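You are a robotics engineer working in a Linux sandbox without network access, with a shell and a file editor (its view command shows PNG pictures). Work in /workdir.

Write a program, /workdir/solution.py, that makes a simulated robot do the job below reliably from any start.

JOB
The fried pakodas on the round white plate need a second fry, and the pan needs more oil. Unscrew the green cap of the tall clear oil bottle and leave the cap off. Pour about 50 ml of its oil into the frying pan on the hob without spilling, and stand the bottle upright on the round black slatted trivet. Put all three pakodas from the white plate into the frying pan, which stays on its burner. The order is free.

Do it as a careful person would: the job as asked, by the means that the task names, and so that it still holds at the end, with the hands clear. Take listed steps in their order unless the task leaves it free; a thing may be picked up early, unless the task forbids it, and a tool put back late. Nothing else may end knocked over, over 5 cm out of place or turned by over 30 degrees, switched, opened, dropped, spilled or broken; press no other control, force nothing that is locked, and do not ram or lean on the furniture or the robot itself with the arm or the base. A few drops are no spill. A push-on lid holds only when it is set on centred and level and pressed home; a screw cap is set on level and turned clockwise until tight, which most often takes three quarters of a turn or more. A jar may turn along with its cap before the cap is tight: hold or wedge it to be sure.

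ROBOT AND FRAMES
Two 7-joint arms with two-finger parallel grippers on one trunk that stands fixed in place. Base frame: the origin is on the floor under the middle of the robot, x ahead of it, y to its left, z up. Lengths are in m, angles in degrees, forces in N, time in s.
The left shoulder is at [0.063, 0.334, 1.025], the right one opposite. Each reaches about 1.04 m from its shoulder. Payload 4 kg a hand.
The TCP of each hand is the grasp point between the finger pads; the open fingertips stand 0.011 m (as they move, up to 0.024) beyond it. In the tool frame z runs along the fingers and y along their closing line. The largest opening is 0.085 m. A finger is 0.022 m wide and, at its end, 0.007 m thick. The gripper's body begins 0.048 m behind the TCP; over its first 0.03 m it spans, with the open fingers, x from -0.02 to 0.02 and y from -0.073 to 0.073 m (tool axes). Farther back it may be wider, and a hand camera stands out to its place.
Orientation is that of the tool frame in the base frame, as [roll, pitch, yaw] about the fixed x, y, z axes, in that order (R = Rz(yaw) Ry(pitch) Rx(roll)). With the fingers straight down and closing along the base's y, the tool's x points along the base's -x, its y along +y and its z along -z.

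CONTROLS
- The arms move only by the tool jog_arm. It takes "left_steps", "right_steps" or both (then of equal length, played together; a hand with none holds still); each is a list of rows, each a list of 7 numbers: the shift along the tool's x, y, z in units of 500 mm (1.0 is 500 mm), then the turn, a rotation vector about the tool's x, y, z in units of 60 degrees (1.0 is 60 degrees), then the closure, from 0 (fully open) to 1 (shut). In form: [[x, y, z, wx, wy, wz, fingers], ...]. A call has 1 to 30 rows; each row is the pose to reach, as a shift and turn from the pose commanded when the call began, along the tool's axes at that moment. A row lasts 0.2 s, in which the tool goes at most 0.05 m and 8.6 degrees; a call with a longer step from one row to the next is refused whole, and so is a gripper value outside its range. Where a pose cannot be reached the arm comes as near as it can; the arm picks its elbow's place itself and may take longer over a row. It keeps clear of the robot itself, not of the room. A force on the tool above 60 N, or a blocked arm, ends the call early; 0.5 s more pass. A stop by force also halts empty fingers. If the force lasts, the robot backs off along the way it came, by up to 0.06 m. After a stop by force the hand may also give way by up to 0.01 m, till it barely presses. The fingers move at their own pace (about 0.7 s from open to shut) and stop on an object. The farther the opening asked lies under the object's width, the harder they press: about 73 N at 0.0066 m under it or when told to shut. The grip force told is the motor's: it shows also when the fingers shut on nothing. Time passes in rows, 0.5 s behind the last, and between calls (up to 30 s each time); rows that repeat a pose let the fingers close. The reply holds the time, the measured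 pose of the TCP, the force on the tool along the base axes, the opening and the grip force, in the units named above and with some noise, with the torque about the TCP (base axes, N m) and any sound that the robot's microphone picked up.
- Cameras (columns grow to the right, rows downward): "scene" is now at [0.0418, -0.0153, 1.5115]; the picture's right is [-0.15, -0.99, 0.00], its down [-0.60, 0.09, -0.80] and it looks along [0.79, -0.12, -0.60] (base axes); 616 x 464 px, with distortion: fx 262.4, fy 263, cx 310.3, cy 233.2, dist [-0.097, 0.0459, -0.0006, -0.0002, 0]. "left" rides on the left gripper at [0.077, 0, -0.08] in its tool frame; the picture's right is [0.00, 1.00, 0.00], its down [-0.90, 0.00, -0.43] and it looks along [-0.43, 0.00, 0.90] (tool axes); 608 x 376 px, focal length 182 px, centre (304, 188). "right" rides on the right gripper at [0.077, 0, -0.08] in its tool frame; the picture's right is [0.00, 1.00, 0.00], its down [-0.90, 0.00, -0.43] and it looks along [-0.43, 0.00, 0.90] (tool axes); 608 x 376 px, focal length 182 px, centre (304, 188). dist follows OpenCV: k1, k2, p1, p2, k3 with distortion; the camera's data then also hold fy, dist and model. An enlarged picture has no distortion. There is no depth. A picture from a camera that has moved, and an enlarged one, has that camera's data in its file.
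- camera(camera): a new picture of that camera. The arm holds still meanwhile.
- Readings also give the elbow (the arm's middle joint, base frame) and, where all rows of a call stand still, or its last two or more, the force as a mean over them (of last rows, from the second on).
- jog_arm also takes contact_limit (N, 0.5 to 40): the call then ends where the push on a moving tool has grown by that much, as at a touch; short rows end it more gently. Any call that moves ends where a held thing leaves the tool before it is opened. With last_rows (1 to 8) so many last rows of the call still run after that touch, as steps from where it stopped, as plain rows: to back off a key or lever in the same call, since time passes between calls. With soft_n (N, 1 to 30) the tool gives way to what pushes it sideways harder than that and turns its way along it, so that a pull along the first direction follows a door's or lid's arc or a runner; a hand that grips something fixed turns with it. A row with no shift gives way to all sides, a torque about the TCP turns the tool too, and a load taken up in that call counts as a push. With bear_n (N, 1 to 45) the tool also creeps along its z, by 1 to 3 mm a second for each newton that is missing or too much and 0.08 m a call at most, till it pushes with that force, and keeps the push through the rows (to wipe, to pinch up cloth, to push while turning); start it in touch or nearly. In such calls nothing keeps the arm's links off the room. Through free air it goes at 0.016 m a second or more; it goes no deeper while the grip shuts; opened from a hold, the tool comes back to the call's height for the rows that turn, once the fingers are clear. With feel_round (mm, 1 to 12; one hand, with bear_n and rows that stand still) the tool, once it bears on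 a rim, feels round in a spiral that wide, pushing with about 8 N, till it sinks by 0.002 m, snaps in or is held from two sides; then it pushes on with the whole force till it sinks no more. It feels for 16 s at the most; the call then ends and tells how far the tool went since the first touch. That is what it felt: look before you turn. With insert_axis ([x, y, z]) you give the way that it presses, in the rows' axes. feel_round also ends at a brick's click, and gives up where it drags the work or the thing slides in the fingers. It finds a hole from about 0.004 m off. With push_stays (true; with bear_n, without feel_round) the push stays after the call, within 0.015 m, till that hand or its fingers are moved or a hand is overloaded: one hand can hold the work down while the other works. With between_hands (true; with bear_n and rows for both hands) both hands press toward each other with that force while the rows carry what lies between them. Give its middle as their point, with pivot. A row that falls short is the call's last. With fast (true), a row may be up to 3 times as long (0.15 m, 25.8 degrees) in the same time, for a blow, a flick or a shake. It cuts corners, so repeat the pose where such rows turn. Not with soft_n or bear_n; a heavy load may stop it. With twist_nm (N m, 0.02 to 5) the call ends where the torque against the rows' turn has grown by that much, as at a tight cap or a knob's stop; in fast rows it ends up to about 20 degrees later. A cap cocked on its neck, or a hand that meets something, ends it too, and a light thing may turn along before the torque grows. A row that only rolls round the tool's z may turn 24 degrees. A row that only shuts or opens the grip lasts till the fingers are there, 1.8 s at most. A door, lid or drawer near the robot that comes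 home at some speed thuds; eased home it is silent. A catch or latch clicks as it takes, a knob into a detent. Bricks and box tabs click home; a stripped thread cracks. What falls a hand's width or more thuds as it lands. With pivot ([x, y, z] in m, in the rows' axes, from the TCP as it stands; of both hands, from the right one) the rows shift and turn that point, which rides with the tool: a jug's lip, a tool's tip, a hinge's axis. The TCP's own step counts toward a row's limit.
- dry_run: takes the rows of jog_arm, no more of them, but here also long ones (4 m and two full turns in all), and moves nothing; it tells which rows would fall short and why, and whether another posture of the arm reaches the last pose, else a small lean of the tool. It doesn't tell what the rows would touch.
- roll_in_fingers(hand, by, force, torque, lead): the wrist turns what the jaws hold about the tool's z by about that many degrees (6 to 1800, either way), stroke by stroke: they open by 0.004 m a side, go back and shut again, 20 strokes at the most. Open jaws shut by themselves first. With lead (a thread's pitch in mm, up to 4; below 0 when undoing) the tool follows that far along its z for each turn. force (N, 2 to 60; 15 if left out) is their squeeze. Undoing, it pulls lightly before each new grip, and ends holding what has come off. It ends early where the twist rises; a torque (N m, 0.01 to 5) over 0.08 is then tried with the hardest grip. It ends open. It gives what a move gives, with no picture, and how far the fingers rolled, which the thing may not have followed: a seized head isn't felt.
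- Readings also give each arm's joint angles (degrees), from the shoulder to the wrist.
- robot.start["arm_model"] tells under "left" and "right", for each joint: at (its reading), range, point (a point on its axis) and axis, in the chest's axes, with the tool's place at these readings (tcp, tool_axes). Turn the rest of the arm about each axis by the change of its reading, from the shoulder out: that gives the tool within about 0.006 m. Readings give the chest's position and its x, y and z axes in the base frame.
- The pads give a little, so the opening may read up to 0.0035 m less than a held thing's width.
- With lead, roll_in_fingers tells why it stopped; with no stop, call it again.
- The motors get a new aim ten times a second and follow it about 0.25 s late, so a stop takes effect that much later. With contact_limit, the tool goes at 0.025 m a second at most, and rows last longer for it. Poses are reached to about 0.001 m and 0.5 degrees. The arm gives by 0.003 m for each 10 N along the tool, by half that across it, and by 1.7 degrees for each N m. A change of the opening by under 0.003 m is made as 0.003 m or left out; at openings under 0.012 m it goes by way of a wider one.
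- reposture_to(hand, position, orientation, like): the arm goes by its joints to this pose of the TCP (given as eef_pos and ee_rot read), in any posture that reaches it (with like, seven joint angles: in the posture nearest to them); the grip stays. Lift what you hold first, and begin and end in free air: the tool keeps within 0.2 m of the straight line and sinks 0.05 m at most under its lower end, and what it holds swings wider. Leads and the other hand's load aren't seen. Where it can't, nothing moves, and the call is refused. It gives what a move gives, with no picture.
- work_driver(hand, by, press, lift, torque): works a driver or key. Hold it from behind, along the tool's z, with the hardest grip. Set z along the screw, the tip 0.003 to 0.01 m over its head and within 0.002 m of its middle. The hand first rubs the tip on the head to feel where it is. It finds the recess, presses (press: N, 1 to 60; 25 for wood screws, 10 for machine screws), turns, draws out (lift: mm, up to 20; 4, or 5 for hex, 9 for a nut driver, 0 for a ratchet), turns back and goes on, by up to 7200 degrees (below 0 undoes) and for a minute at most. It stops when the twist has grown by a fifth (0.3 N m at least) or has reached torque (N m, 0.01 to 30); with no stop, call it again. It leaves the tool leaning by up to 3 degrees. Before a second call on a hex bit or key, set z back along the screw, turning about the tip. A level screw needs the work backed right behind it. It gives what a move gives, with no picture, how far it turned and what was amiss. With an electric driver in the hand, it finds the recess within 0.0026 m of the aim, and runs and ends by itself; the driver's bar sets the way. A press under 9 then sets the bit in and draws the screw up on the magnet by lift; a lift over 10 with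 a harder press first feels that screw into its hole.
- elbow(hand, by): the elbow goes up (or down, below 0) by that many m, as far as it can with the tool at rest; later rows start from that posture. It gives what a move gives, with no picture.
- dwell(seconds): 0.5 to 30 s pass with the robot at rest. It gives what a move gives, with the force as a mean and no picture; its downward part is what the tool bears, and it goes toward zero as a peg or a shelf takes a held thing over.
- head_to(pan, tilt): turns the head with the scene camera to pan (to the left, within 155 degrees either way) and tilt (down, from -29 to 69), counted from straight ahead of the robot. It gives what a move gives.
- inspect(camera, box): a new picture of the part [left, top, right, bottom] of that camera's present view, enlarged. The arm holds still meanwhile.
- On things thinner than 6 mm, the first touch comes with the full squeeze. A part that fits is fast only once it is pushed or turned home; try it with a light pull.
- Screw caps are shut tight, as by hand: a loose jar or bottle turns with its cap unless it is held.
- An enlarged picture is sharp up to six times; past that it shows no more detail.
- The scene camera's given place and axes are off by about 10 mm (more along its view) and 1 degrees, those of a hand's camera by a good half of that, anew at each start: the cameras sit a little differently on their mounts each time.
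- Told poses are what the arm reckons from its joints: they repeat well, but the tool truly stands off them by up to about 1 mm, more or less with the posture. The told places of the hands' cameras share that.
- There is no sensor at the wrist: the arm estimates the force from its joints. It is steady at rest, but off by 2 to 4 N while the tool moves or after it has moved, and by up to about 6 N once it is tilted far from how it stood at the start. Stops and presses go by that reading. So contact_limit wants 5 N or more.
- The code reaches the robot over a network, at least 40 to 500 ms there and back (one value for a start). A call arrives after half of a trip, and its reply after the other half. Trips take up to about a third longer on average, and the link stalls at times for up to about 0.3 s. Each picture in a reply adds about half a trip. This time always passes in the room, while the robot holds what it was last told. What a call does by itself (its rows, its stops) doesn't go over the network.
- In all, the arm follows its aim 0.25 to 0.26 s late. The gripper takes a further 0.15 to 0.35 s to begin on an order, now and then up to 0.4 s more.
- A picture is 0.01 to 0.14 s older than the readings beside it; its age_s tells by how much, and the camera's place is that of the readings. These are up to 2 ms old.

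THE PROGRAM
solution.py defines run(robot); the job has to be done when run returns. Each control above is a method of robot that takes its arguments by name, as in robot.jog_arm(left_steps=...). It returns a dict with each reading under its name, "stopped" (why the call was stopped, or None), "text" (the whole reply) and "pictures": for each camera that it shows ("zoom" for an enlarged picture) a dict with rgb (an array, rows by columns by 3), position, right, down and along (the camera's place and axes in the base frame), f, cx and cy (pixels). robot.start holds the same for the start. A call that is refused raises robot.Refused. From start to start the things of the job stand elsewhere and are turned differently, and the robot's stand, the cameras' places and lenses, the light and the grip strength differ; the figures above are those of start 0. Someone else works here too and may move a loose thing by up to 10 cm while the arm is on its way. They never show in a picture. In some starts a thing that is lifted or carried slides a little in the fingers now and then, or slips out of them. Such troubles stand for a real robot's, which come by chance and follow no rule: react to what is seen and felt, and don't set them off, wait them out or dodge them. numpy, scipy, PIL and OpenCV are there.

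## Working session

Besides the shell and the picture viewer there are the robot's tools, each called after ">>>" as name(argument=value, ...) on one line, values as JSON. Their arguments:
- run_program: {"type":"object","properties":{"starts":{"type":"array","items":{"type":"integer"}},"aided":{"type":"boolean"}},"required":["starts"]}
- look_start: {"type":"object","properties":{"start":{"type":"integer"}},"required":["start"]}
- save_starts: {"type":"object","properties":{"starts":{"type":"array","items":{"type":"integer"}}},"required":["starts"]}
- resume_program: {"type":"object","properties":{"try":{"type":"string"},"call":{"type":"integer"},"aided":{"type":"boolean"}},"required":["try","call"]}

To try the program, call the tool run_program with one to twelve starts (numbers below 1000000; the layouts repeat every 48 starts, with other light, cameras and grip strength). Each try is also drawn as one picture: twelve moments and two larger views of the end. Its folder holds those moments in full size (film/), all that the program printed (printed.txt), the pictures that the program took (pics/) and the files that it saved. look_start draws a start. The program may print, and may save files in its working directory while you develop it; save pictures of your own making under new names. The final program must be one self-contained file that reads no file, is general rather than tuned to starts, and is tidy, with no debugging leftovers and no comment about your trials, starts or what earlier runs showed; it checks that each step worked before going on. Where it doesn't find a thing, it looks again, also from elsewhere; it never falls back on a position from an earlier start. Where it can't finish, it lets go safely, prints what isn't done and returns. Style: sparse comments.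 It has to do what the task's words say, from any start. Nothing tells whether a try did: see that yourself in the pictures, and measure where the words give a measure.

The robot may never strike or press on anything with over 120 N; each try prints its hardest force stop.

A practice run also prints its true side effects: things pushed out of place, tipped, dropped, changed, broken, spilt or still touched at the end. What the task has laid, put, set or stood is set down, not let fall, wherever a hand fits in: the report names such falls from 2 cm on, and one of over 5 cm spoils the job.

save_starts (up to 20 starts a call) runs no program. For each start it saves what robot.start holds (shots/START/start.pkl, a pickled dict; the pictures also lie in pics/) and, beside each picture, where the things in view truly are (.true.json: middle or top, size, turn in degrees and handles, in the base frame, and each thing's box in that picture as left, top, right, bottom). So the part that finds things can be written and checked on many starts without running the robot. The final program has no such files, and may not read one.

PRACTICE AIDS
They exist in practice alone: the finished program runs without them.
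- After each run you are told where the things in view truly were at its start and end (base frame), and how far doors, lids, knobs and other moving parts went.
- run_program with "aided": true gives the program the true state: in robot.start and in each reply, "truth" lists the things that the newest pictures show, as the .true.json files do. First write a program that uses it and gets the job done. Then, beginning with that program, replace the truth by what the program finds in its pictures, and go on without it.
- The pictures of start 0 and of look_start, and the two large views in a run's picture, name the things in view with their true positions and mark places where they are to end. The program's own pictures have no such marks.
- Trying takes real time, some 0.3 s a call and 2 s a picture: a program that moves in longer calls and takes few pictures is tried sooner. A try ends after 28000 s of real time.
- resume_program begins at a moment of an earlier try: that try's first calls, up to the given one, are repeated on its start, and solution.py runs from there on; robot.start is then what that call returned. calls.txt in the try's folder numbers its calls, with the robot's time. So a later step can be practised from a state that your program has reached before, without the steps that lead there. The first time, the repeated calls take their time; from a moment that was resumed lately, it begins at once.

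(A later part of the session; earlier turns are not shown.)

```bash
cd /workdir/dev; cat d_job.py
```

```text
# ---------------------------------------------------------------- the job

PAN_SLOTS = ((0.018, -0.03), (0.018, 0.03), (-0.035, 0.0))
CAP_GRIP = COUNTER + CAP_TOP - CAP_HEIGHT + fingertip(2 * CAP_RADIUS)
BODY_GRIP, BODY_DEPTH = 0.1, 0.002
LIP = np.array([BOTTLE_HEIGHT - BODY_GRIP, MOUTH_RADIUS, -BODY_DEPTH])
LEFT_POST, RIGHT_POST = np.array([0.45, 0.25, 1.16]), np.array([0.42, -0.42, 1.235])
SIDE_POST = np.array([0.5, 0.0, 1.08])
POUR_YAW = -10
CAMERA_OFFSET = 0.077
GRIP_STEP = 0.0034
TOUCH, PINCH, BODY_SQUEEZE = 0.9, 2.5, 34.0
DATA = []
OIL_WANTED, OIL_WEIGHT = 50.0, 0.92 * 9.81e-3


class Job:
    def __init__(self, robot):
        self.link = Link(robot)
        self.left, self.right = Arm(self.link, 'left'), Arm(self.link, 'right')
        self.pan = self.plate = self.trivet = self.cap = None
        self.in_pan = []

    def check(self, tag, name, p, offset=(0, 0)):  #DEV
        ts = self.link.truth.get(name)  #DEV
        if p is None or not ts: return log(tag, p)  #DEV
        t = min(ts, key=lambda t: apart(t['centre'], p))  #DEV
        log(tag, p, 'err mm', ((p - t['centre'])[:2] - offset) * 1000, 'true', t['centre'], t.get('yaw'), t.get('tilt'))  #DEV

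    def search(self, what, find, pics):
        """Find a thing in these pictures, else with the head turned several ways."""
        for pic in pics:
            found = find(pic)
            if found is not None:
                return found
        for pan, tilt in ((-5, 42), (-35, 48), (25, 48), (-5, 62)):
            self.link.call('head_to', pan=pan, tilt=tilt)
            found = find(self.link.picture('scene'))
            if found is not None:
                return found
        raise Unfinished(f'the {what} is not to be seen')

    def survey(self):
        self.link.call('head_to', pan=-5, tilt=42)
        self.right_views = self.right.calibrate(RIGHT_POST, 25)
        self.right.go(RIGHT_POST, tool_axes(self.right.yaw_to(RIGHT_POST), 90))
        left_views = self.left.calibrate(LEFT_POST, -35)
        self.pan = self.search('pan', find_pan, left_views[::-1] + self.right_views[::-1])
        self.plate = self.search('white plate', find_plate, left_views)
        self.trivet = self.search('trivet', find_trivet, left_views[::-1] + self.right_views)
        self.check('pan', 'frying pan', self.pan, (0.034, 0.076)); self.check('plate', 'side plate', self.plate); self.check('trivet', 'trivet', self.trivet)  #DEV

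    # -- pakodas

    def move_pakodas(self):
        for _ in range(9):
            lumps = self.pakodas_on_plate()
            if not lumps and len(self.in_pan) < 3:
                lumps = self.stray_pakodas()
            if not lumps:
                break
            if self.pick_pakoda(lumps):
                self.place_pakoda()
        if lumps or len(self.in_pan) < 3:
            raise Unfinished(f'{len(self.in_pan)} of the 3 pakodas are seen in the pan')

    def pakodas_on_plate(self):
        arm = self.left
        arm.move(at_height(self.plate, 1.05), tool_axes(arm.yaw_to(self.plate), 90), step=0.045, angle=8)
        pic = arm.look()
        self.plate = self.search('white plate', find_plate, [pic])
        lumps = [p for p, _ in find_pakodas(pic, PLATE_FLOOR + PAKODA_HALF, around(self.plate, 0.13))]
        log('lumps', len(lumps))  #DEV
        return [p for p in lumps if apart(p, self.plate) < PLATE_RADIUS]

    def stray_pakodas(self):
        """Pakodas that lie beside the way from the plate to the pan."""
        arm = self.left
        way = self.plate + np.linspace(0, 1, 20)[:, None] * (self.pan - self.plate)
        for p, pitch in ((way[0], 90), (way[8], 70)):
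            arm.move(at_height(p, 1.1), tool_axes(bearing(self.pan - self.plate), pitch))
            found = [p for p, _ in find_pakodas(arm.look(), COUNTER + PAKODA_HALF, around(way[8], 0.4))
                     if apart(way, p).min() < 0.22 and apart(p, self.pan) > PAN_RADIUS + 0.02]
            log('strays', found)  #DEV
            if found:
                return found
        self.count_in_pan(arm)
        return []

    def sight_pakoda(self, lump, within):
        found = [f for f in find_pakodas(self.left.look(), lump[2], around(lump, 0.07)) if apart(f[0], lump) < within]
        self.check(' sight', 'pakoda', found[0][0] if found else None)  #DEV
        return min(found, key=lambda f: apart(f[0], lump), default=None)

    def closing_yaw(self, lump, outlines, others):
        """The turn of the hand that shuts across the narrow side with the fingers clear of the other pakodas."""
        def cost(yaw):
            fingers = [lump + s * 0.028 * heading(yaw + 90) for s in (-1, 1)]
            crowding = sum(max(0, 0.033 - apart(f, o)) for f in fingers for o in others)
            return np.mean([breadth(o, yaw + a) for o in outlines for a in (80, 90, 100)]) + crowding

        return min(self.left.yaw_to(lump) + np.arange(-88, 89, 4), key=cost)

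    def pick_pakoda(self, lumps):
        arm = self.left
        lump, *others = sorted(lumps, key=lambda p: apart(p, self.pan))
        # Seen from straight above with the hand turned both ways, the camera's own offset cancels.
        sights = []
        for roll in (88, -88):
            R = tool_axes(arm.yaw_to(lump), 90, roll)
            arm.move(lump + 0.08 * UP - CAMERA_OFFSET * R[:, 0], R, angle=8.4)
            sights.append(self.sight_pakoda(lump, 0.025))
        if None in sights or apart(sights[0][0], sights[1][0]) > 0.02:
            return False
        (first, second), outlines = zip(*sights)
        lump = (first + second) / 2
        yaw = self.closing_yaw(lump, outlines, others)
        width = np.mean([breadth(o, yaw + 90) for o in outlines])
        self.check(' lump yaw %.0f width %.4f' % (yaw, width), 'pakoda', lump)  #DEV
        if self.reach_round(lump, tool_axes(yaw, 90), width) and self.pinch(width):
            self.held_at = arm.axes.T @ (lump - arm.pos) * [1, 0, 1]
            if arm.move(arm.pos + 0.012 * UP, step=0.005) and arm.squeeze > PINCH / 3:
                return True
            log(' lost', arm.width, arm.squeeze)  #DEV
        arm.grip(arm.width + 0.006)
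        arm.move(at_height(arm.pos, lump[2] + 0.07))
        arm.grip(OPEN)
        return False

    def reach_round(self, lump, R, width):
        """Lower the fingers on both sides of the pakoda, right down to what it lies on."""
        arm = self.left
        floor = lump[2] - PAKODA_HALF
        arm.asked = width + 0.02
        arm.move(lump + 0.042 * UP, R, angle=8.4)
        sight = self.sight_pakoda(lump, 0.012)
        if sight is None:
            return False
        arm.feel_to(at_height(lump, floor + 0.008 + fingertip(arm.asked)), R, step=0.003, limit=6)
        if self.sight_pakoda(sight[0], 0.007) is None:
            return False
        arm.asked = width + 0.008
        arm.feel_to(at_height(lump, floor - 0.003 + fingertip(arm.asked)), R, step=0.0012, limit=5)
        log(' touch %.4f' % (arm.pos[2] - fingertip(arm.width)), [apart(arm.pos + s * (arm.width / 2 + 0.004) * R[:, 1], self.plate) for s in (-1, 1)], arm.reading('wrist_force'), (arm.pos - lump) * 1000)  #DEV
        arm.move(at_height(lump, arm.pos[2] + 0.002), R)
        return arm.pos[2] - fingertip(arm.width) < lump[2]

    def pinch(self, width):
        """Find the pakoda's width by the lightest touch, and only then squeeze."""
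        arm = self.left
        asked, touches = width + 0.001, 0
        while asked > 0.02:
            arm.grip(max(arm.width, arm.asked) + 0.004)
            arm.grip(asked)
            log('  grip %.4f' % asked, arm.width, arm.squeeze)  #DEV
            touches = touches + 1 if arm.squeeze >= TOUCH else 0
            if touches == 2:
                arm.grip(asked - GRIP_STEP)
                log('  firm %.4f' % arm.asked, arm.width, arm.squeeze)  #DEV
                for _ in range(4):  #DEV
                    if arm.squeeze < 2: break  #DEV
                    arm.grip(asked + 0.006); arm.grip(asked - GRIP_STEP); log('  firm %.4f' % arm.asked, arm.width, arm.squeeze)  #DEV
                return arm.squeeze >= PINCH
            if not touches:
                asked -= 0.0007
        return False

    def pan_poses(self):
        """The hand's pose for setting a pakoda on the next free place in the pan."""
        arm = self.left
        yaw = arm.yaw_to(self.pan)
        slots = [at_height(self.pan, PAN_FLOOR + 0.019) + a * heading(yaw) + b * heading(yaw + 90) for a, b in PAN_SLOTS]
        slot = max(slots, key=lambda s: min([0.04] + [apart(s, p) for p in self.in_pan]))
        for pitch in range(75, 29, -3):
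            R = tool_axes(yaw, pitch)
            pos = slot - R @ self.held_at
            if arm.reaches(pos, R) and arm.reaches(pos + 0.06 * UP, R):
                return pos, R
        raise Unfinished('the pan is out of reach')

    def place_pakoda(self):
        arm = self.left
        pos, R = self.pan_poses()
        back = -unit(at_height(R[:, 2], 0))
        held = (arm.move(at_height(arm.pos, PAN_RIM + 0.03), step=0.015)
                and arm.move(pos + 0.06 * UP + 0.04 * back, R, step=0.025, angle=5) and arm.squeeze > 0.7)
        log(' over pan', held, arm.width, arm.squeeze, arm.reading('joint angles'))  #DEV
        if held:
            pan = find_pan(arm.look(), around(self.pan, 0.25))
            self.check(' pan', 'frying pan', pan, (0.034, 0.076))  #DEV
            if pan is not None and apart(pan, self.pan) > 0.008:
                self.pan = pan
                pos, R = self.pan_poses()
            arm.move(pos + 0.035 * UP, R, step=0.015)
            arm.feel_to(pos, R, limit=6)
            arm.look(); log(' release', arm.pos - pos, arm.squeeze, [t['foot_top_z'] for t in self.link.truth.get('pakoda') or []])  #DEV
            arm.grip(arm.width + 0.01)
        arm.move(arm.pos + 0.05 * UP, step=0.015)
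        arm.asked = OPEN
        arm.move(pos + 0.11 * UP + 0.09 * back, R)
        self.count_in_pan(arm)

    def count_in_pan(self, arm):
        pic = arm.zoom(arm.look(), self.pan, 0.12)
        pan = find_pan(pic, around(self.pan, 0.15))
        self.pan = self.pan if pan is None else pan
        self.in_pan = [p for p, _ in find_pakodas(pic, PAN_FLOOR + 0.016, around(self.pan, 0.11)) if apart(p, self.pan) < 0.085]
        log('in pan', [(p - self.pan)[:2] * 1000 for p in self.in_pan], [(t['foot_top_z'], t['tilt']) for t in self.link.truth.get('pakoda') or []])  #DEV

    # -- getting hold of the bottle

    def cap_axes(self, cap):
        """The steepest way for the right hand to come at the cap."""
        grasp = at_height(cap, CAP_GRIP)
        for pitch in range(90, 44, -5):
            R = tool_axes(self.right.yaw_to(cap), pitch)
            if self.right.reaches(grasp, R) and self.right.reaches(grasp + 0.05 * UP, R):
                return R
        raise Unfinished('the bottle is out of reach')

    def side_yaw(self, foot):
        """The direction from which the left hand best takes a bottle that stands here, or None."""
        for yaw in (-70, -60, -80, -90, -50, -100, -110, -120):
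            R = tool_axes(yaw, 0)
            grasp = foot + BODY_GRIP * UP
            back = grasp - 0.12 * R[:, 2] + 0.07 * UP
            if self.left.reaches(grasp, R) and self.left.reaches(back, R) and (back - 0.31 * R[:, 2])[0] > 0.22:
                return yaw
        return None

    def fit_to_open(self, p):
        reach = apart(p, self.right.chain.shoulder)
        return 0.26 < reach < 0.48 and self.side_yaw(at_height(p, COUNTER)) is not None

    def sight_cap(self):
        arm = self.right
        pic = arm.look()
        cap = find_cap(pic)
        return None if cap is None else find_cap(arm.zoom(pic, cap - 0.012 * UP, 0.04), around(cap, 0.03))

    def grip_cap(self):
        """Shut the right hand on the cap of the standing bottle."""
        arm = self.right
        for _ in range(5):
            R = self.cap_axes(self.cap)
            over = at_height(self.cap, CAP_GRIP + 0.05)
            arm.move(at_height(arm.pos, max(arm.pos[2], over[2])))
            arm.move(over, R)
            sights = []
            for roll in (88, -88):
                arm.move(over, R @ turn(UP, roll), angle=8.4)
                sights.append(self.sight_cap())
                self.check(' cap', 'lid', sights[-1])  #DEV
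            arm.move(over, R, angle=8.4)
            last = self.sight_cap()
            self.check(' cap', 'lid', last)  #DEV
            if last is None:
                arm.move(RIGHT_POST, tool_axes(arm.yaw_to(RIGHT_POST), 90))
                self.cap = self.search('green cap', find_cap, [arm.look()])
                continue
            if any(s is None or apart(s, last) > 0.012 for s in sights) or apart(last, self.cap) > 0.025:
                self.cap = last
                continue
            self.cap = np.mean(sights, 0)
            grasp = at_height(self.cap, CAP_GRIP) - 0.012 * at_height(R[:, 2], 0)
            arm.move(grasp + 0.035 * UP, R)
            if arm.feel_to(grasp, R):
                last = self.sight_cap()
                self.check(' cap down', 'lid', last)  #DEV
                if last is not None and apart(last, self.cap) < 0.006:
                    arm.settle(grasp, R)
                    arm.grip(0)
                    log(' cap grip', arm.width, arm.squeeze, R[2, 2])  #DEV
                    if abs(arm.width - 2 * CAP_RADIUS) < 0.005:
                        return
                    arm.grip(OPEN)
        raise Unfinished('the right hand got no hold of the cap')

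    def bring_bottle_near(self):
        """Leave the right hand upright on the cap, with the bottle where both hands can work on it."""
        arm = self.right
        self.cap = self.search('green cap', find_cap, [arm.look()] + self.right_views)
        self.check('cap', 'lid', self.cap)  #DEV
        for _ in range(4):
            self.grip_cap()
            if arm.axes[2, 2] < -0.999 and self.fit_to_open(self.cap):
                return
            self.trivet = self.search('trivet', find_trivet, [arm.look()])
            points, room = bare_worktop(self.right_views + [arm.look()], self.cap, self.trivet)
            points = points[(room > 0.055) & (apart(points, arm.chain.shoulder) < 0.455)]
            spot = next((p for p in points[np.argsort(apart(points, self.cap))][:150] if self.fit_to_open(p)), None)
            if spot is None:
                raise Unfinished('there is no free place to open the bottle')
            shift = at_height(spot - self.cap, 0)
            log('carry', self.cap, 'to', spot)  #DEV
            clear = apart(self.cap + np.linspace(0, 1, 20)[:, None] * shift, self.trivet).min() > TRIVET_RADIUS + 0.05
            start = arm.pos
            lift = (0.012 if clear else 0.035) * UP
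            if arm.move(start + lift, step=0.005) and arm.move(start + lift + shift, step=0.012):
                arm.set_down(start[2])
            self.cap = self.cap + at_height(arm.pos - start, 0)
            log(' set', arm.pos - start)  #DEV
            arm.grip(OPEN)
            arm.move(arm.pos + 0.05 * UP, step=0.015)
        raise Unfinished('the bottle could not be brought within reach of both hands')

    def grip_body(self):
        """Turn the bottle by its cap till a flat side faces the left hand, and shut that hand on it."""
        left, right = self.left, self.right
        foot = at_height(right.pos, COUNTER)
        yaw = self.side_yaw(foot)
        R = tool_axes(yaw, 0)
        grasp = foot + BODY_GRIP * UP + BODY_DEPTH * R[:, 2]
        left.go(SIDE_POST, tool_axes(-80, 0))
        left.move(grasp - 0.12 * R[:, 2] + 0.07 * UP, R)
        for _ in range(5):
            facing = find_facing(left.zoom(left.look(), foot + 0.09 * UP, 0.075), foot)
            log('facing', facing, self.link.truth.get('sunflower oil bottle'), foot)  #DEV
            skew = 20 if facing is None else wrap(yaw - facing, 90)
            if abs(skew) < 2.5:
                break
            right.move(right.pos, turn(UP, skew) @ right.axes, angle=4)
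        else:
            raise Unfinished('the bottle could not be turned square to the left hand')
        left.move(grasp - 0.06 * R[:, 2], R, step=0.02)
        left.settle(grasp - 0.06 * R[:, 2], R)
        if not left.feel_to(grasp, R):
            raise Unfinished('the left hand does not fit round the bottle')
        for asked in (0.076, 0.075, 0.074, 0.073):
            left.grip(OPEN)
            left.grip(asked)
            log('body', asked, left.width, left.squeeze)  #DEV
            if left.squeeze > BODY_SQUEEZE:
                break
        self.in_hand('gripped')  #DEV

    def in_hand(self, tag):  #DEV
        arm = self.left; pic = arm.look(); t = (self.link.truth.get('sunflower oil bottle') or [None])[0]  #DEV
        DATA.append(dict(tag='hand', when=tag, pic=pic, pos=arm.pos, R=arm.axes, truth=t))  #DEV
        log('in hand', tag, arm.width, arm.squeeze, t and (arm.axes.T @ (t['centre'] - arm.pos) * 1000, t['tilt'], t['yaw']))  #DEV

    # -- the cap

    def take_cap_off(self):
        arm = self.right
        start = arm.pos
        for _ in range(3):
            reply = self.link.call('roll_in_fingers', hand='right', by=-720, force=40, torque=2.0, lead=-3)
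            log('roll', arm.pos - start, arm.width, arm.squeeze, self.left.width, self.left.squeeze, arm.reading('joint angles'))  #DEV
            if 'come off' in reply['text']:
                break
        arm.asked = 0
        if not arm.feel_to(start + 0.04 * UP, limit=12) or abs(arm.width - 2 * CAP_RADIUS) > 0.005:
            raise Unfinished('the cap did not come off')
        self.in_hand('opened')  #DEV
        self.cap_place = at_height(start, COUNTER + fingertip(2 * CAP_RADIUS))
        arm.unwind()
        aside = arm.pos + 0.19 * heading(-100)
        arm.move(aside, tool_axes(arm.yaw_to(aside), 70))

    def put_cap_down(self):
        """On the place where the bottle stood."""
        arm, down = self.right, self.cap_place
        R = tool_axes(arm.yaw_to(down), 90)
        arm.move(down + 0.2 * UP, R)
        arm.move(down + 0.015 * UP, R)
        if np.linalg.norm(arm.pos - down) > 0.025 or not arm.set_down(down[2]):
            raise Unfinished('the cap could not be put down')
        arm.look(); log('cap down', arm.pos - down, arm.width, self.link.truth.get('lid'))  #DEV
        arm.grip(0.06)
        arm.move(down + 0.2 * UP, R)
        arm.asked = OPEN
        arm.move(RIGHT_POST, tool_axes(35, 60))

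    # -- pouring

    def pour_pose(self, tilt):
        """The left hand's pose with the bottle's lip over the pan, as low as is safe at this tilt."""
        R = tool_axes(POUR_YAW, 0, tilt)
        along = np.linspace(0, BOTTLE_HEIGHT, 28)
        side = np.c_[along - BODY_GRIP, np.interp(along, [0.19, 0.245], [BOTTLE_HALF, CAP_RADIUS]), 0 * along]
        hand = [[x, y, z] for x in (-0.015, 0.015) for y, z in ((0.05, 0.01), (0.075, -0.04))]
        rim = (np.vstack([side, hand]) - LIP) @ R.T
        target = self.pan + 0.012 * heading(POUR_YAW + 90)
        floor = np.interp(apart(target + rim, self.pan), [PAN_RADIUS + 0.02, PAN_RADIUS + 0.06], [PAN_RIM, GRATE])
        return at_height(target, (floor - rim[:, 2]).max() + np.interp(tilt, [0, 60], [0.055, 0.025])) - R @ LIP, R

    def tilt_to(self, start, end, rate=4.0):
        n = int(np.ceil(abs(end - start) / rate))
        return self.left.play([self.pour_pose(a) for a in np.linspace(start, end, n + 1)[1:]])

    def carry_to_pan(self):
        arm = self.left
        pos, R = self.pour_pose(0)
        arm.move(arm.pos + 0.02 * UP, step=0.006)
        arm.move(at_height(arm.pos, pos[2]), step=0.015)
        arm.move(pos, R, step=0.02, angle=3)
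        self.in_hand('at pan')  #DEV

    def weigh(self):
        """The time and the upward force on the resting left hand, in ml of oil."""
        reply = self.link.call('dwell', seconds=0.8)
        return reply['t'] - 0.9, reply['left_mean force'][2] / OIL_WEIGHT

    def pour(self):
        arm = self.left
        def shot(tag):
            n = self.link.call('inspect', camera='left', box=[205, 90, 448, 240])
            DATA.append(dict(tag=tag, t=self.link.now['t'], pic=n['pictures']['zoom'], pos=arm.pos, R=arm.axes, mount=arm.mount, truth=self.link.truth.get('sunflower oil bottle'), width=arm.width, tilt=tilt))
        def weigh():
            s = self.weigh()
            DATA.append(dict(tag='w', t=s[0], ml=s[1], R=arm.axes, moment=arm.reading('moment')))
            return s
        def step(tilt):
            t0 = self.link.now['t']
            arm.play([self.pour_pose(tilt)])
            DATA.append(dict(tag='step', t0=t0, t=self.link.now['t'], tilt=tilt))
        tilt = 72
        self.tilt_to(0, tilt)
        shot('dry'); self.in_hand('tilted')
        tilts = [tilt]
        total = 0
        while tilt < 94.5:
            tilt += 4.0 if tilt < 79 else 1.5
            tilts.append(tilt)
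            step(tilt)
            shot('dry')
            samples = [weigh(), weigh()]
            rate = lambda: (samples[-1][1] - samples[max(-3, -len(samples))][1]) / (samples[-1][0] - samples[max(-3, -len(samples))][0])
            got = lambda: samples[-1][1] - samples[0][1]
            while rate() > (1.0 if len(samples) < 3 else 2.2) and total + got() + 3.4 * rate() < OIL_WANTED:
                shot('wet')
                samples.append(weigh())
            wet = len(samples) > 2 and got() > 3 or total > 0
            if wet:
                total += got() + 1.2 * max(0, (samples[1][1] - samples[0][1]) / (samples[1][0] - samples[0][0]))
            shot('dry')
            log('tilt %.1f %.2f total %.1f' % (tilt, np.degrees(np.arccos(arm.axes[2, 0])), total), np.round(np.array(samples) - samples[0], 1).tolist())
            if total + 2.2 * rate() >= OIL_WANTED - 4:
                break
        back = tilts[-5]
        self.tilt_to(tilt, back - 4, 6); tilt = back; step(tilt); shot('after')
        self.right.zoom(self.right.look(), self.pan + 0.06 * UP, 0.16); shot('after'); self.in_hand('poured')
        self.tilt_to(back, 0, 6)
        self.in_hand('upright')

    # -- the trivet

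    def stand_bottle(self):
        arm, eye = self.left, self.right
        self.trivet = self.search('trivet', find_trivet, [eye.look()])
        self.check('trivet', 'trivet', self.trivet)  #DEV
        yaw = self.side_yaw(self.trivet)
        if yaw is None:
            raise Unfinished('the trivet is out of reach')
        R = tool_axes(yaw, 0)
        down = self.trivet + BODY_GRIP * UP + BODY_DEPTH * R[:, 2]
        arm.move(at_height(down, arm.pos[2]), R, step=0.02, angle=3)
        arm.move(down + 0.03 * UP, R, step=0.015)
        arm.settle(down + 0.03 * UP, R)
        self.in_hand('hover')  #DEV
        self.check('hover trivet', 'trivet', find_trivet(eye.zoom(eye.look(), self.trivet, 0.17), around(self.trivet, 0.22)))  #DEV
        if not arm.set_down(down[2]):
            raise Unfinished('the bottle found no footing on the trivet')
        log('stood', arm.pos - down); self.in_hand('stood')  #DEV
        arm.grip(OPEN)
        arm.move(arm.pos - 0.07 * R[:, 2], step=0.006)
        arm.move(down - 0.15 * R[:, 2] + 0.04 * UP, R)
        DATA.append(dict(tag='end', pic=arm.look(), eye=eye.look(), trivet=self.trivet, truth=self.link.truth.get('sunflower oil bottle'))); log('end', self.link.truth.get('sunflower oil bottle'), self.trivet)  #DEV
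```

```bash
cd /workdir/dev; cat b_see.py; cat e9.py; cat e17.py; cat cyc2.py
```

```text
# ---------------------------------------------------------------- pictures

def project(pic, points):
    d = np.asarray(points, float) - pic['position']
    z = np.maximum(d @ pic['along'], 1e-3)
    x, y = d @ pic['right'] / z, d @ pic['down'] / z
    if pic.get('dist') is not None:
        k1, k2, p1, p2, k3 = pic['dist']
        r = x * x + y * y
        s = 1 + r * (k1 + r * (k2 + r * k3))
        x, y = x * s + 2 * p1 * x * y + p2 * (r + 2 * x * x), y * s + p1 * (r + 2 * y * y) + 2 * p2 * x * y
    return np.stack([pic['cx'] + pic['f'] * x, pic['cy'] + pic.get('fy', pic['f']) * y], -1)


def rays(pic, pixels):
    xy = (np.asarray(pixels, float) - [pic['cx'], pic['cy']]) / [pic['f'], pic.get('fy', pic['f'])]
    if pic.get('dist') is not None:
        xy = cv2.undistortPoints(xy.reshape(-1, 1, 2), np.eye(3), np.array(pic['dist'], float)).reshape(xy.shape)
    return unit(xy[..., :1] * pic['right'] + xy[..., 1:] * pic['down'] + pic['along'])


def on_level(pic, pixels, z):
    d = rays(pic, pixels)
    return pic['position'] + d * (z - pic['position'][2]) / d[..., 2:]


def sample(pic, points):
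    """The colours at a grid of points in the room, and which of the points lie in the picture."""
    uv = (project(pic, points) - 0.5).astype(np.float32)
    h, w = pic['rgb'].shape[:2]
    seen = (unit(points - pic['position']) @ pic['along'] > 0.35) & (uv >= 0).all(-1) & (uv <= [w - 1, h - 1]).all(-1)
    uv[~seen] = 0
    rgb = cv2.remap(pic['rgb'].astype(np.float32), uv[..., 0], uv[..., 1], cv2.INTER_LINEAR)
    return rgb * seen[..., None], seen


def clear_of_hand(pic, points):
    """False where a hand camera's own open fingers can hide these points."""
    d = points - pic['position']
    z = np.maximum(d @ pic['along'], 1e-3)
    return d @ pic['down'] / z < np.where(np.abs(d @ pic['right'] / z) < 0.2, 0.5, 0.08)


class Plan:
    """A picture redrawn as seen from straight above, true to scale at height z."""

    def __init__(self, pic, z, area, cell=0.002):
        x, y = np.meshgrid(np.arange(area[0], area[1], cell), np.arange(area[2], area[3], cell), indexing='ij')
        self.points = np.stack([x, y, np.full_like(x, z)], -1)
        self.cell = cell
        self.rgb, self.seen = sample(pic, self.points)
        self.grey = self.rgb.mean(-1)

    def offsets(self, radius):
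        n = int(radius / self.cell) + 1
        g = np.arange(-n, n + 1) * self.cell
        return np.meshgrid(g, g, indexing='ij')

    def ring(self, inner, outer):
        r = np.hypot(*self.offsets(outer))
        return np.clip((outer - r) / self.cell + 0.5, 0, 1) * np.clip((r - inner) / self.cell + 0.5, 0, 1)

    def mean_over(self, image, inner, outer):
        k = self.ring(inner, outer)
        return correlate(image, k / k.sum())

    def peak(self, score, least):
        i, j = np.unravel_index(np.argmax(score), score.shape)
        if not score[i, j] >= least:
            return None
        near = np.s_[max(i - 2, 0):i + 3, max(j - 2, 0):j + 3]
        weight = np.clip(score[near] - 0.85 * score[i, j], 0, None)[..., None]
        return (self.points[near] * weight).sum((0, 1)) / weight.sum()


def correlate(image, kernel):
    return cv2.filter2D(image.astype(np.float32), -1, kernel.astype(np.float32), borderType=cv2.BORDER_CONSTANT)


def morph(mask, operation, size):
    return cv2.morphologyEx(mask.astype(np.uint8), operation, cv2.getStructuringElement(cv2.MORPH_ELLIPSE, (size, size)))


def blobs(mask):
    """The convex outline and the pixel count of each patch that is wholly in the picture."""
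    count, labels, stats, _ = cv2.connectedComponentsWithStats(mask.astype(np.uint8))
    h, w = mask.shape
    for k in range(1, count):
        x, y, dx, dy, filled = stats[k]
        if filled >= 6 and x > 0 and y > 0 and x + dx < w and y + dy < h:
            rows, cols = np.nonzero(labels[y:y + dy, x:x + dx] == k)
            corners = [np.c_[cols + x + i, rows + y + j] for i in (0.15, 0.85) for j in (0.15, 0.85)]
            yield cv2.convexHull(np.vstack(corners).astype(np.float32))[:, 0], filled


def middle(outline):
    m = cv2.moments(cv2.convexHull(outline.astype(np.float32)))
    return np.array([m['m10'], m['m01']]) / m['m00'], m['m00']


def yellowness(rgb):
    return (np.minimum(rgb[..., 0], rgb[..., 1]) - rgb[..., 2]) / (rgb.max(-1) + 30)


def greenness(rgb):
    r, g, b = np.moveaxis(rgb, -1, 0)
    return (g - np.maximum(r, 0.2 * r + 0.8 * b)) / (g + 20)


# ---------------------------------------------------------------- hand camera mounts

def remounted(pic, error):
    """The picture with its camera shifted (m) and turned (rad) by error, in the camera's own axes."""
    u, _, v = np.linalg.svd(np.column_stack([pic['right'], pic['down'], pic['along']]))
    right, down, along = (u @ v @ Rot.from_rotvec(error[3:]).as_matrix()).T
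    return dict(pic, position=pic['position'] + u @ v @ error[:3], right=right, down=down, along=along)


def shared_points(a, b):
    """The pixels of the same spots on the worktop in two pictures of a hand camera."""
    plans = [Plan(p, COUNTER + 0.01, around((a['position'] + b['position']) / 2, 0.5)) for p in (a, b)]
    mask = np.logical_and.reduce([plan.seen & clear_of_hand(p, plan.points) for plan, p in zip(plans, (a, b))])
    images = []
    for plan in plans:
        g = cv2.GaussianBlur(np.log(plan.grey + 20), (0, 0), 1)
        images.append(np.clip(128 + 120 * (g - cv2.GaussianBlur(g, (0, 0), 10)), 0, 255).astype(np.uint8))
    first = cv2.goodFeaturesToTrack(images[0], 150, 0.01, 8, mask=morph(mask, cv2.MORPH_ERODE, 17), blockSize=7)
    if first is None:
        return np.zeros((0, 2)), np.zeros((0, 2))
    second, ok, _ = cv2.calcOpticalFlowPyrLK(*images, first, None, winSize=(15, 15), maxLevel=3)
    back, ok_back, _ = cv2.calcOpticalFlowPyrLK(*images[::-1], second, None, winSize=(15, 15), maxLevel=3)
    good = (ok & ok_back).ravel().astype(bool) & (np.linalg.norm(back - first, axis=-1).ravel() < 0.3)
    origin, cell = plans[0].points[0, 0], plans[0].cell
    return [project(p, origin + np.c_[q[good, 0, ::-1], np.zeros(good.sum())] * cell) for p, q in ((a, first), (b, second))]


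def mount_error(pics):
    """How a hand camera truly sits: such that its rays to the same spots meet."""
    pairs = [(i, j, *shared_points(pics[i], pics[j])) for i in range(len(pics)) for j in range(i)]
    likely = np.r_[[0.004] * 3, [0.007] * 3]

    def misses(x):
        fixed = [remounted(p, x * likely) for p in pics]
        out = [0.3 * x]
        for i, j, u, v in pairs:
            across = np.cross(fixed[j]['position'] - fixed[i]['position'], rays(fixed[i], u))
            out.append(np.sum(unit(across) * rays(fixed[j], v), -1) / 0.002)
        return np.concatenate(out)

    x = np.zeros(6)
    for loss in ('soft_l1', 'cauchy'):
        x = least_squares(misses, x, loss=loss, bounds=(-4, 4)).x
    return x * likely


# ---------------------------------------------------------------- finding things

def find_trivet(pic, area=WORKTOP):
    plan = Plan(pic, TRIVET_TOP, area)
    g = np.log(plan.grey + 15)
    g = np.clip(g - cv2.GaussianBlur(g, (0, 0), 8), -0.5, 0.5)
    radius = TRIVET_RADIUS - 0.002
    disc = plan.ring(-1, radius)
    x, y = plan.offsets(radius)
    best = np.zeros_like(g)
    for a in np.radians(np.arange(0, 180, 4)):
        k = np.where(np.hypot(x, y) > radius - 0.007, 1, np.cos(2 * np.pi * (x * np.cos(a) + y * np.sin(a)) / SLAT_PITCH))
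        k = disc * (k - (k * disc).sum() / disc.sum())
        best = np.maximum(best, correlate(g, k / np.sqrt((k * k).sum() * disc.sum())))
    return plan.peak(best / np.sqrt(np.maximum(plan.mean_over(g * g, -1, radius), 1e-3)), 0.55)


def find_pan(pic, area=HOB):
    plan = Plan(pic, PAN_RIM, area)
    g = np.log(plan.grey + 15)
    ridge = np.clip((g - cv2.morphologyEx(g, cv2.MORPH_OPEN, np.ones((9, 9), np.uint8))) / 0.4, 0, 1)
    rim = plan.mean_over(ridge, PAN_RADIUS - 0.002, PAN_RADIUS + 0.002) - plan.mean_over(ridge, 0.07, PAN_RADIUS - 0.01)
    return plan.peak(rim, 0.4)


def find_plate(pic, area=WORKTOP):
    plan = Plan(pic, PLATE_RIM, area)
    white = np.clip((plan.rgb.min(-1) - 90) / 60, 0, 1)
    inside = plan.mean_over(white, PLATE_RADIUS - 0.015, PLATE_RADIUS)
    return plan.peak(inside - plan.mean_over(white, PLATE_RADIUS, PLATE_RADIUS + 0.015), 0.6)


def find_green(pic, top, bottom, area):
    """Where a green cylinder as wide as the cap stands that reaches from bottom to top: its top's middle."""
    circle = np.array([heading(a) for a in range(0, 360, 10)]) * CAP_RADIUS
    half = (top - bottom) / 2
    shape = np.vstack([circle, circle * 0.96 - 2 * half * UP])
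    green = greenness(cv2.GaussianBlur(pic['rgb'].astype(np.float32), (0, 0), 0.8)) > 0.1
    best, found = 0.5, None
    for outline, _ in blobs(morph(green, cv2.MORPH_CLOSE, 5)):
        centre, size = middle(outline)
        p = on_level(pic, centre, top - half)
        if (p - pic['position']) @ pic['along'] < 0.05 or not (area[0] < p[0] < area[1] and area[2] < p[1] < area[3]):
            continue
        guess = p + half * UP
        for _ in range(3):
            expected, expected_size = middle(project(pic, guess + shape))
            guess = guess + p - on_level(pic, expected, p[2])
        if abs(np.log(size / expected_size)) < best:
            best, found = abs(np.log(size / expected_size)), guess
    return found


def find_cap(pic, area=WORKTOP):
    return find_green(pic, COUNTER + CAP_TOP, COUNTER + CAP_TOP - 0.025, area)


def label_fit(pic, rim_of, spans):
    """The best fit of the top edge of the bottle's label, which rim_of(x) gives as its middle and axes.

    Each part of x is sought within its span (reach, step). Returns x and the share of the edge that is seen.
    """
    a = np.radians(np.arange(2, 360, 4))
    section = np.c_[np.cos(a), np.sin(a), 0 * a]
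    section *= 0.0402 / np.linalg.norm(section, 3.2, axis=1, keepdims=True)
    rgb = cv2.GaussianBlur(pic['rgb'].astype(np.float32), (0, 0), 1)
    yellow = np.minimum(rgb[..., 0], rgb[..., 1]) - rgb[..., 2]

    def contrast(x, gap):
        middle, axes = rim_of(x)
        uv = project(pic, middle + (section + [[-gap * UP], [gap * UP]]) @ axes.T).astype(np.float32) - 0.5
        below, above = cv2.remap(yellow, uv[..., 0], uv[..., 1], cv2.INTER_LINEAR)
        return np.tanh((below - above) / 30).mean()

    reach, step = np.array(spans, float).T
    grid = sorted(product(*(np.arange(-r, r + s / 2, s) for r, s in zip(reach, step))), key=lambda x: -contrast(x, 0.002))
    fits = [minimize(lambda u: -contrast(u * step, 0.001), x / step, method='Nelder-Mead',
                     options={'initial_simplex': x / step + np.vstack([0 * step, 0.6 * np.eye(len(x))]), 'xatol': 0.02})
            for x in grid[:6]]
    best = min(fits, key=lambda fit: fit.fun)
    return best.x * step, -best.fun


def find_facing(pic, foot):
    """Which way the sides of the standing bottle face (degrees), or None."""
    ahead = unit(at_height(foot - pic['position'], 0))

    def rim_of(x):
        return foot + (LABEL_TOP + x[1]) * UP + x[2] * np.cross(UP, ahead) + x[3] * ahead, turn(UP, x[0])

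    x, seen = label_fit(pic, rim_of, [(45, 7.5), (0.008, 0.002), (0.005, 0.0025), (0.006, 0.003)])
    log(' label', x * [1, 1000, 1000, 1000], round(seen, 2))  #DEV
    return x[0] if seen > 0.45 else None


def breadth(outline, yaw):
    return np.ptp(outline @ heading(yaw)[:2])


def find_pakodas(pic, z, area):
    """The middle and outline of each golden lump of a pakoda's size, taken to lie at height z."""
    plan = Plan(pic, z, area, 0.001)
    gold = (yellowness(cv2.GaussianBlur(plan.rgb, (0, 0), 1.2)) > 0.09) & (plan.grey > 70)
    gold = morph(morph(gold, cv2.MORPH_CLOSE, 7), cv2.MORPH_OPEN, 13)
    nearest_core = cv2.distanceTransformWithLabels(1 - morph(gold, cv2.MORPH_ERODE, 25), cv2.DIST_L2, 3)[1]
    found = []
    for outline, filled in blobs(gold & (morph(nearest_core, cv2.MORPH_GRADIENT, 3) == 0)):
        outline = outline[:, ::-1] - 0.5
        widths = [breadth(outline, yaw) for yaw in range(0, 180, 15)]
        if 20 < min(widths) and max(widths) < 60 and filled > 0.55 * min(widths) * max(widths):
            origin = plan.points[0, 0]
            found.append((origin + np.r_[middle(outline)[0], 0] * plan.cell, origin[:2] + outline * plan.cell))
    return found


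def bare_worktop(pics, bottle, trivet):
    """Points on the worktop, and how far the bare surface reaches round each."""
    plans = [Plan(p, COUNTER, WORKTOP, 0.005) for p in pics]
    points = plans[0].points
    beside = (apart(points, bottle) > 0.06) & (apart(points, bottle) < 0.15)
    dark, seen = [], []
    for pic, plan in zip(pics, plans):
        seen.append(plan.seen & clear_of_hand(pic, points))
        grey = cv2.medianBlur(plan.grey, 3)
        dark.append(seen[-1] & (grey < 1.6 * np.percentile(grey[seen[-1] & beside], 30) + 12)
                    if (seen[-1] & beside).sum() > 100 else seen[-1] & False)
    share = np.sum(dark, (0, 2)) / np.maximum(np.sum(seen, (0, 2)), 1)
    front_edge = np.argmax(share[2:] - share[:-2]) + 1
    bare = (np.any(dark, 0) | (apart(points, bottle) < 0.06)) & (apart(points, trivet) > TRIVET_RADIUS)
    bare[:front_edge + 1] = False
    log('front edge', points[front_edge, 0, 0])  #DEV
    labels = cv2.connectedComponents(morph(bare, cv2.MORPH_OPEN, 7))[1]
    bare = labels == np.argmax(np.bincount(labels.ravel(), labels.ravel() > 0))
    room = cv2.distanceTransform(np.pad(bare, 1).astype(np.uint8), cv2.DIST_L2, 5)[1:-1, 1:-1] * plans[0].cell
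    return points[::2, ::2].reshape(-1, 3), room[::2, ::2].ravel()




def run(robot):
    import traceback, pickle
    job = Job(robot); _JOB.append(job)
    job.survey()
    try:
        job.move_pakodas()
    except Exception:
        log(traceback.format_exc())
    try:
        job.left.go(LEFT_POST, tool_axes(-12, 90))
        job.bring_bottle_near()
        job.grip_body()
        job.take_cap_off()
        job.carry_to_pan()
        job.put_cap_down()
        job.pour()
        job.stand_bottle()
    except Exception:
        log(traceback.format_exc())
        if not hasattr(robot, 'S'): print('FAILED')
        else: raise
    if not hasattr(robot, 'S'): pickle.dump(DATA, open('pour.pkl', 'wb'))


def run(robot):
    import traceback
    job = Job(robot); _JOB.append(job)
    rng = np.random.default_rng(list(__import__('os').urandom(4)))
    arm = job.left
    floor = PLATE_FLOOR
    b = job.link.truth['sunflower oil bottle'][0]['centre']
    spots = [(0.449, -0.299), (0.415, -0.327), (0.549, -0.44), (0.647, -0.511), (0.416, -0.265), (0.435, -0.448), (0.525, -0.524), (0.346, -0.367), (0.456, -0.384), (0.355, -0.407), (0.564, -0.453), (0.507, -0.346)]
    n = int(np.argmin([apart(b, p + (0,)) for p in spots]))
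    def near(lump):
        return min(job.link.truth['pakoda'], key=lambda t: apart(t['centre'], lump))
    def row(w):
        arm.asked = w
        t = job.link.now['t']
        job.link.call('jog_arm', left_steps=[[0.0] * 6 + [float(1 - w / OPEN)]])
        return [round(job.link.now['t'] - t, 1), round(arm.width * 1000, 1), arm.squeeze]
    lumps = [np.array(t['centre']) for t in job.link.truth['pakoda']]
    lumps.sort(key=lambda p: p[1])
    try:
        for k, (lump, until) in enumerate(zip(lumps, (85, 160, 235))):
            R = tool_axes(-90, 90)
            if k == 0:
                arm.go(lump + 0.1 * UP, R)
            arm.asked = 0.04
            arm.move(at_height(arm.pos, lump[2] + 0.05))
            arm.move(lump + 0.05 * UP, R)
            gap = (0.0222, 0.0226, 0.0226)[k]
            tip = fingertip(gap)
            log('NEW', k, gap)
            ref = None; i = 0
            while job.link.now['t'] < until:
                if i % 2 == 0:
                    arm.look(); t = near(lump); lump = np.array(t['centre']); yaw = t['yaw']
                i += 1
                R = tool_axes(yaw + rng.uniform(-11, 11), 90)
                arm.asked = 0.038
                arm.move(at_height(lump, floor + 0.003 + tip) + rng.uniform(-0.001, 0.001) * R[:, 1], R, step=0.01, angle=8)
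                wide = arm.width
                a = row(gap)
                job.link.call('dwell', seconds=0.5)
                log('CYC A', gap * 1000, round(wide * 1000, 1), a, [round(arm.width * 1000, 1), arm.squeeze], 38, [0], [0], 'dz 0')
                est = arm.width * 1000 + arm.squeeze / 5
                row(0.038)
                if ref is not None and est < ref - 2.5: break
                ref = est if ref is None else 0.7 * ref + 0.3 * est
        arm.move(arm.pos + 0.05 * UP)
    except Exception:
        log(traceback.format_exc())
import re,sys,glob
for f in sorted(glob.glob(f'/workdir/runs/{sys.argv[1]}_start*/log.txt')):
    s=f.split('start')[1].split('/')[0]
    line=''
    for l in open(f):
        if 'NEW' in l:
            if line: print(line)
            line=f'{s} '+l.split('] ')[1].strip()[4:12]+':'
        m=re.search(r'CYC (\w+) (\S+) (\S+) (\[.*?\]) (\[.*?\])',l)
        if m:
            a,b=eval(m[4]),eval(m[5])
            line+=f' {b[0]-float(m[2]):.1f}/{b[1]:.0f}'+(f'<{a}>' if abs(a[2]-b[1])>3 or abs(a[1]-b[0])>0.9 else '')
        if 'Trace' in l: print(l)
    print(line)
```

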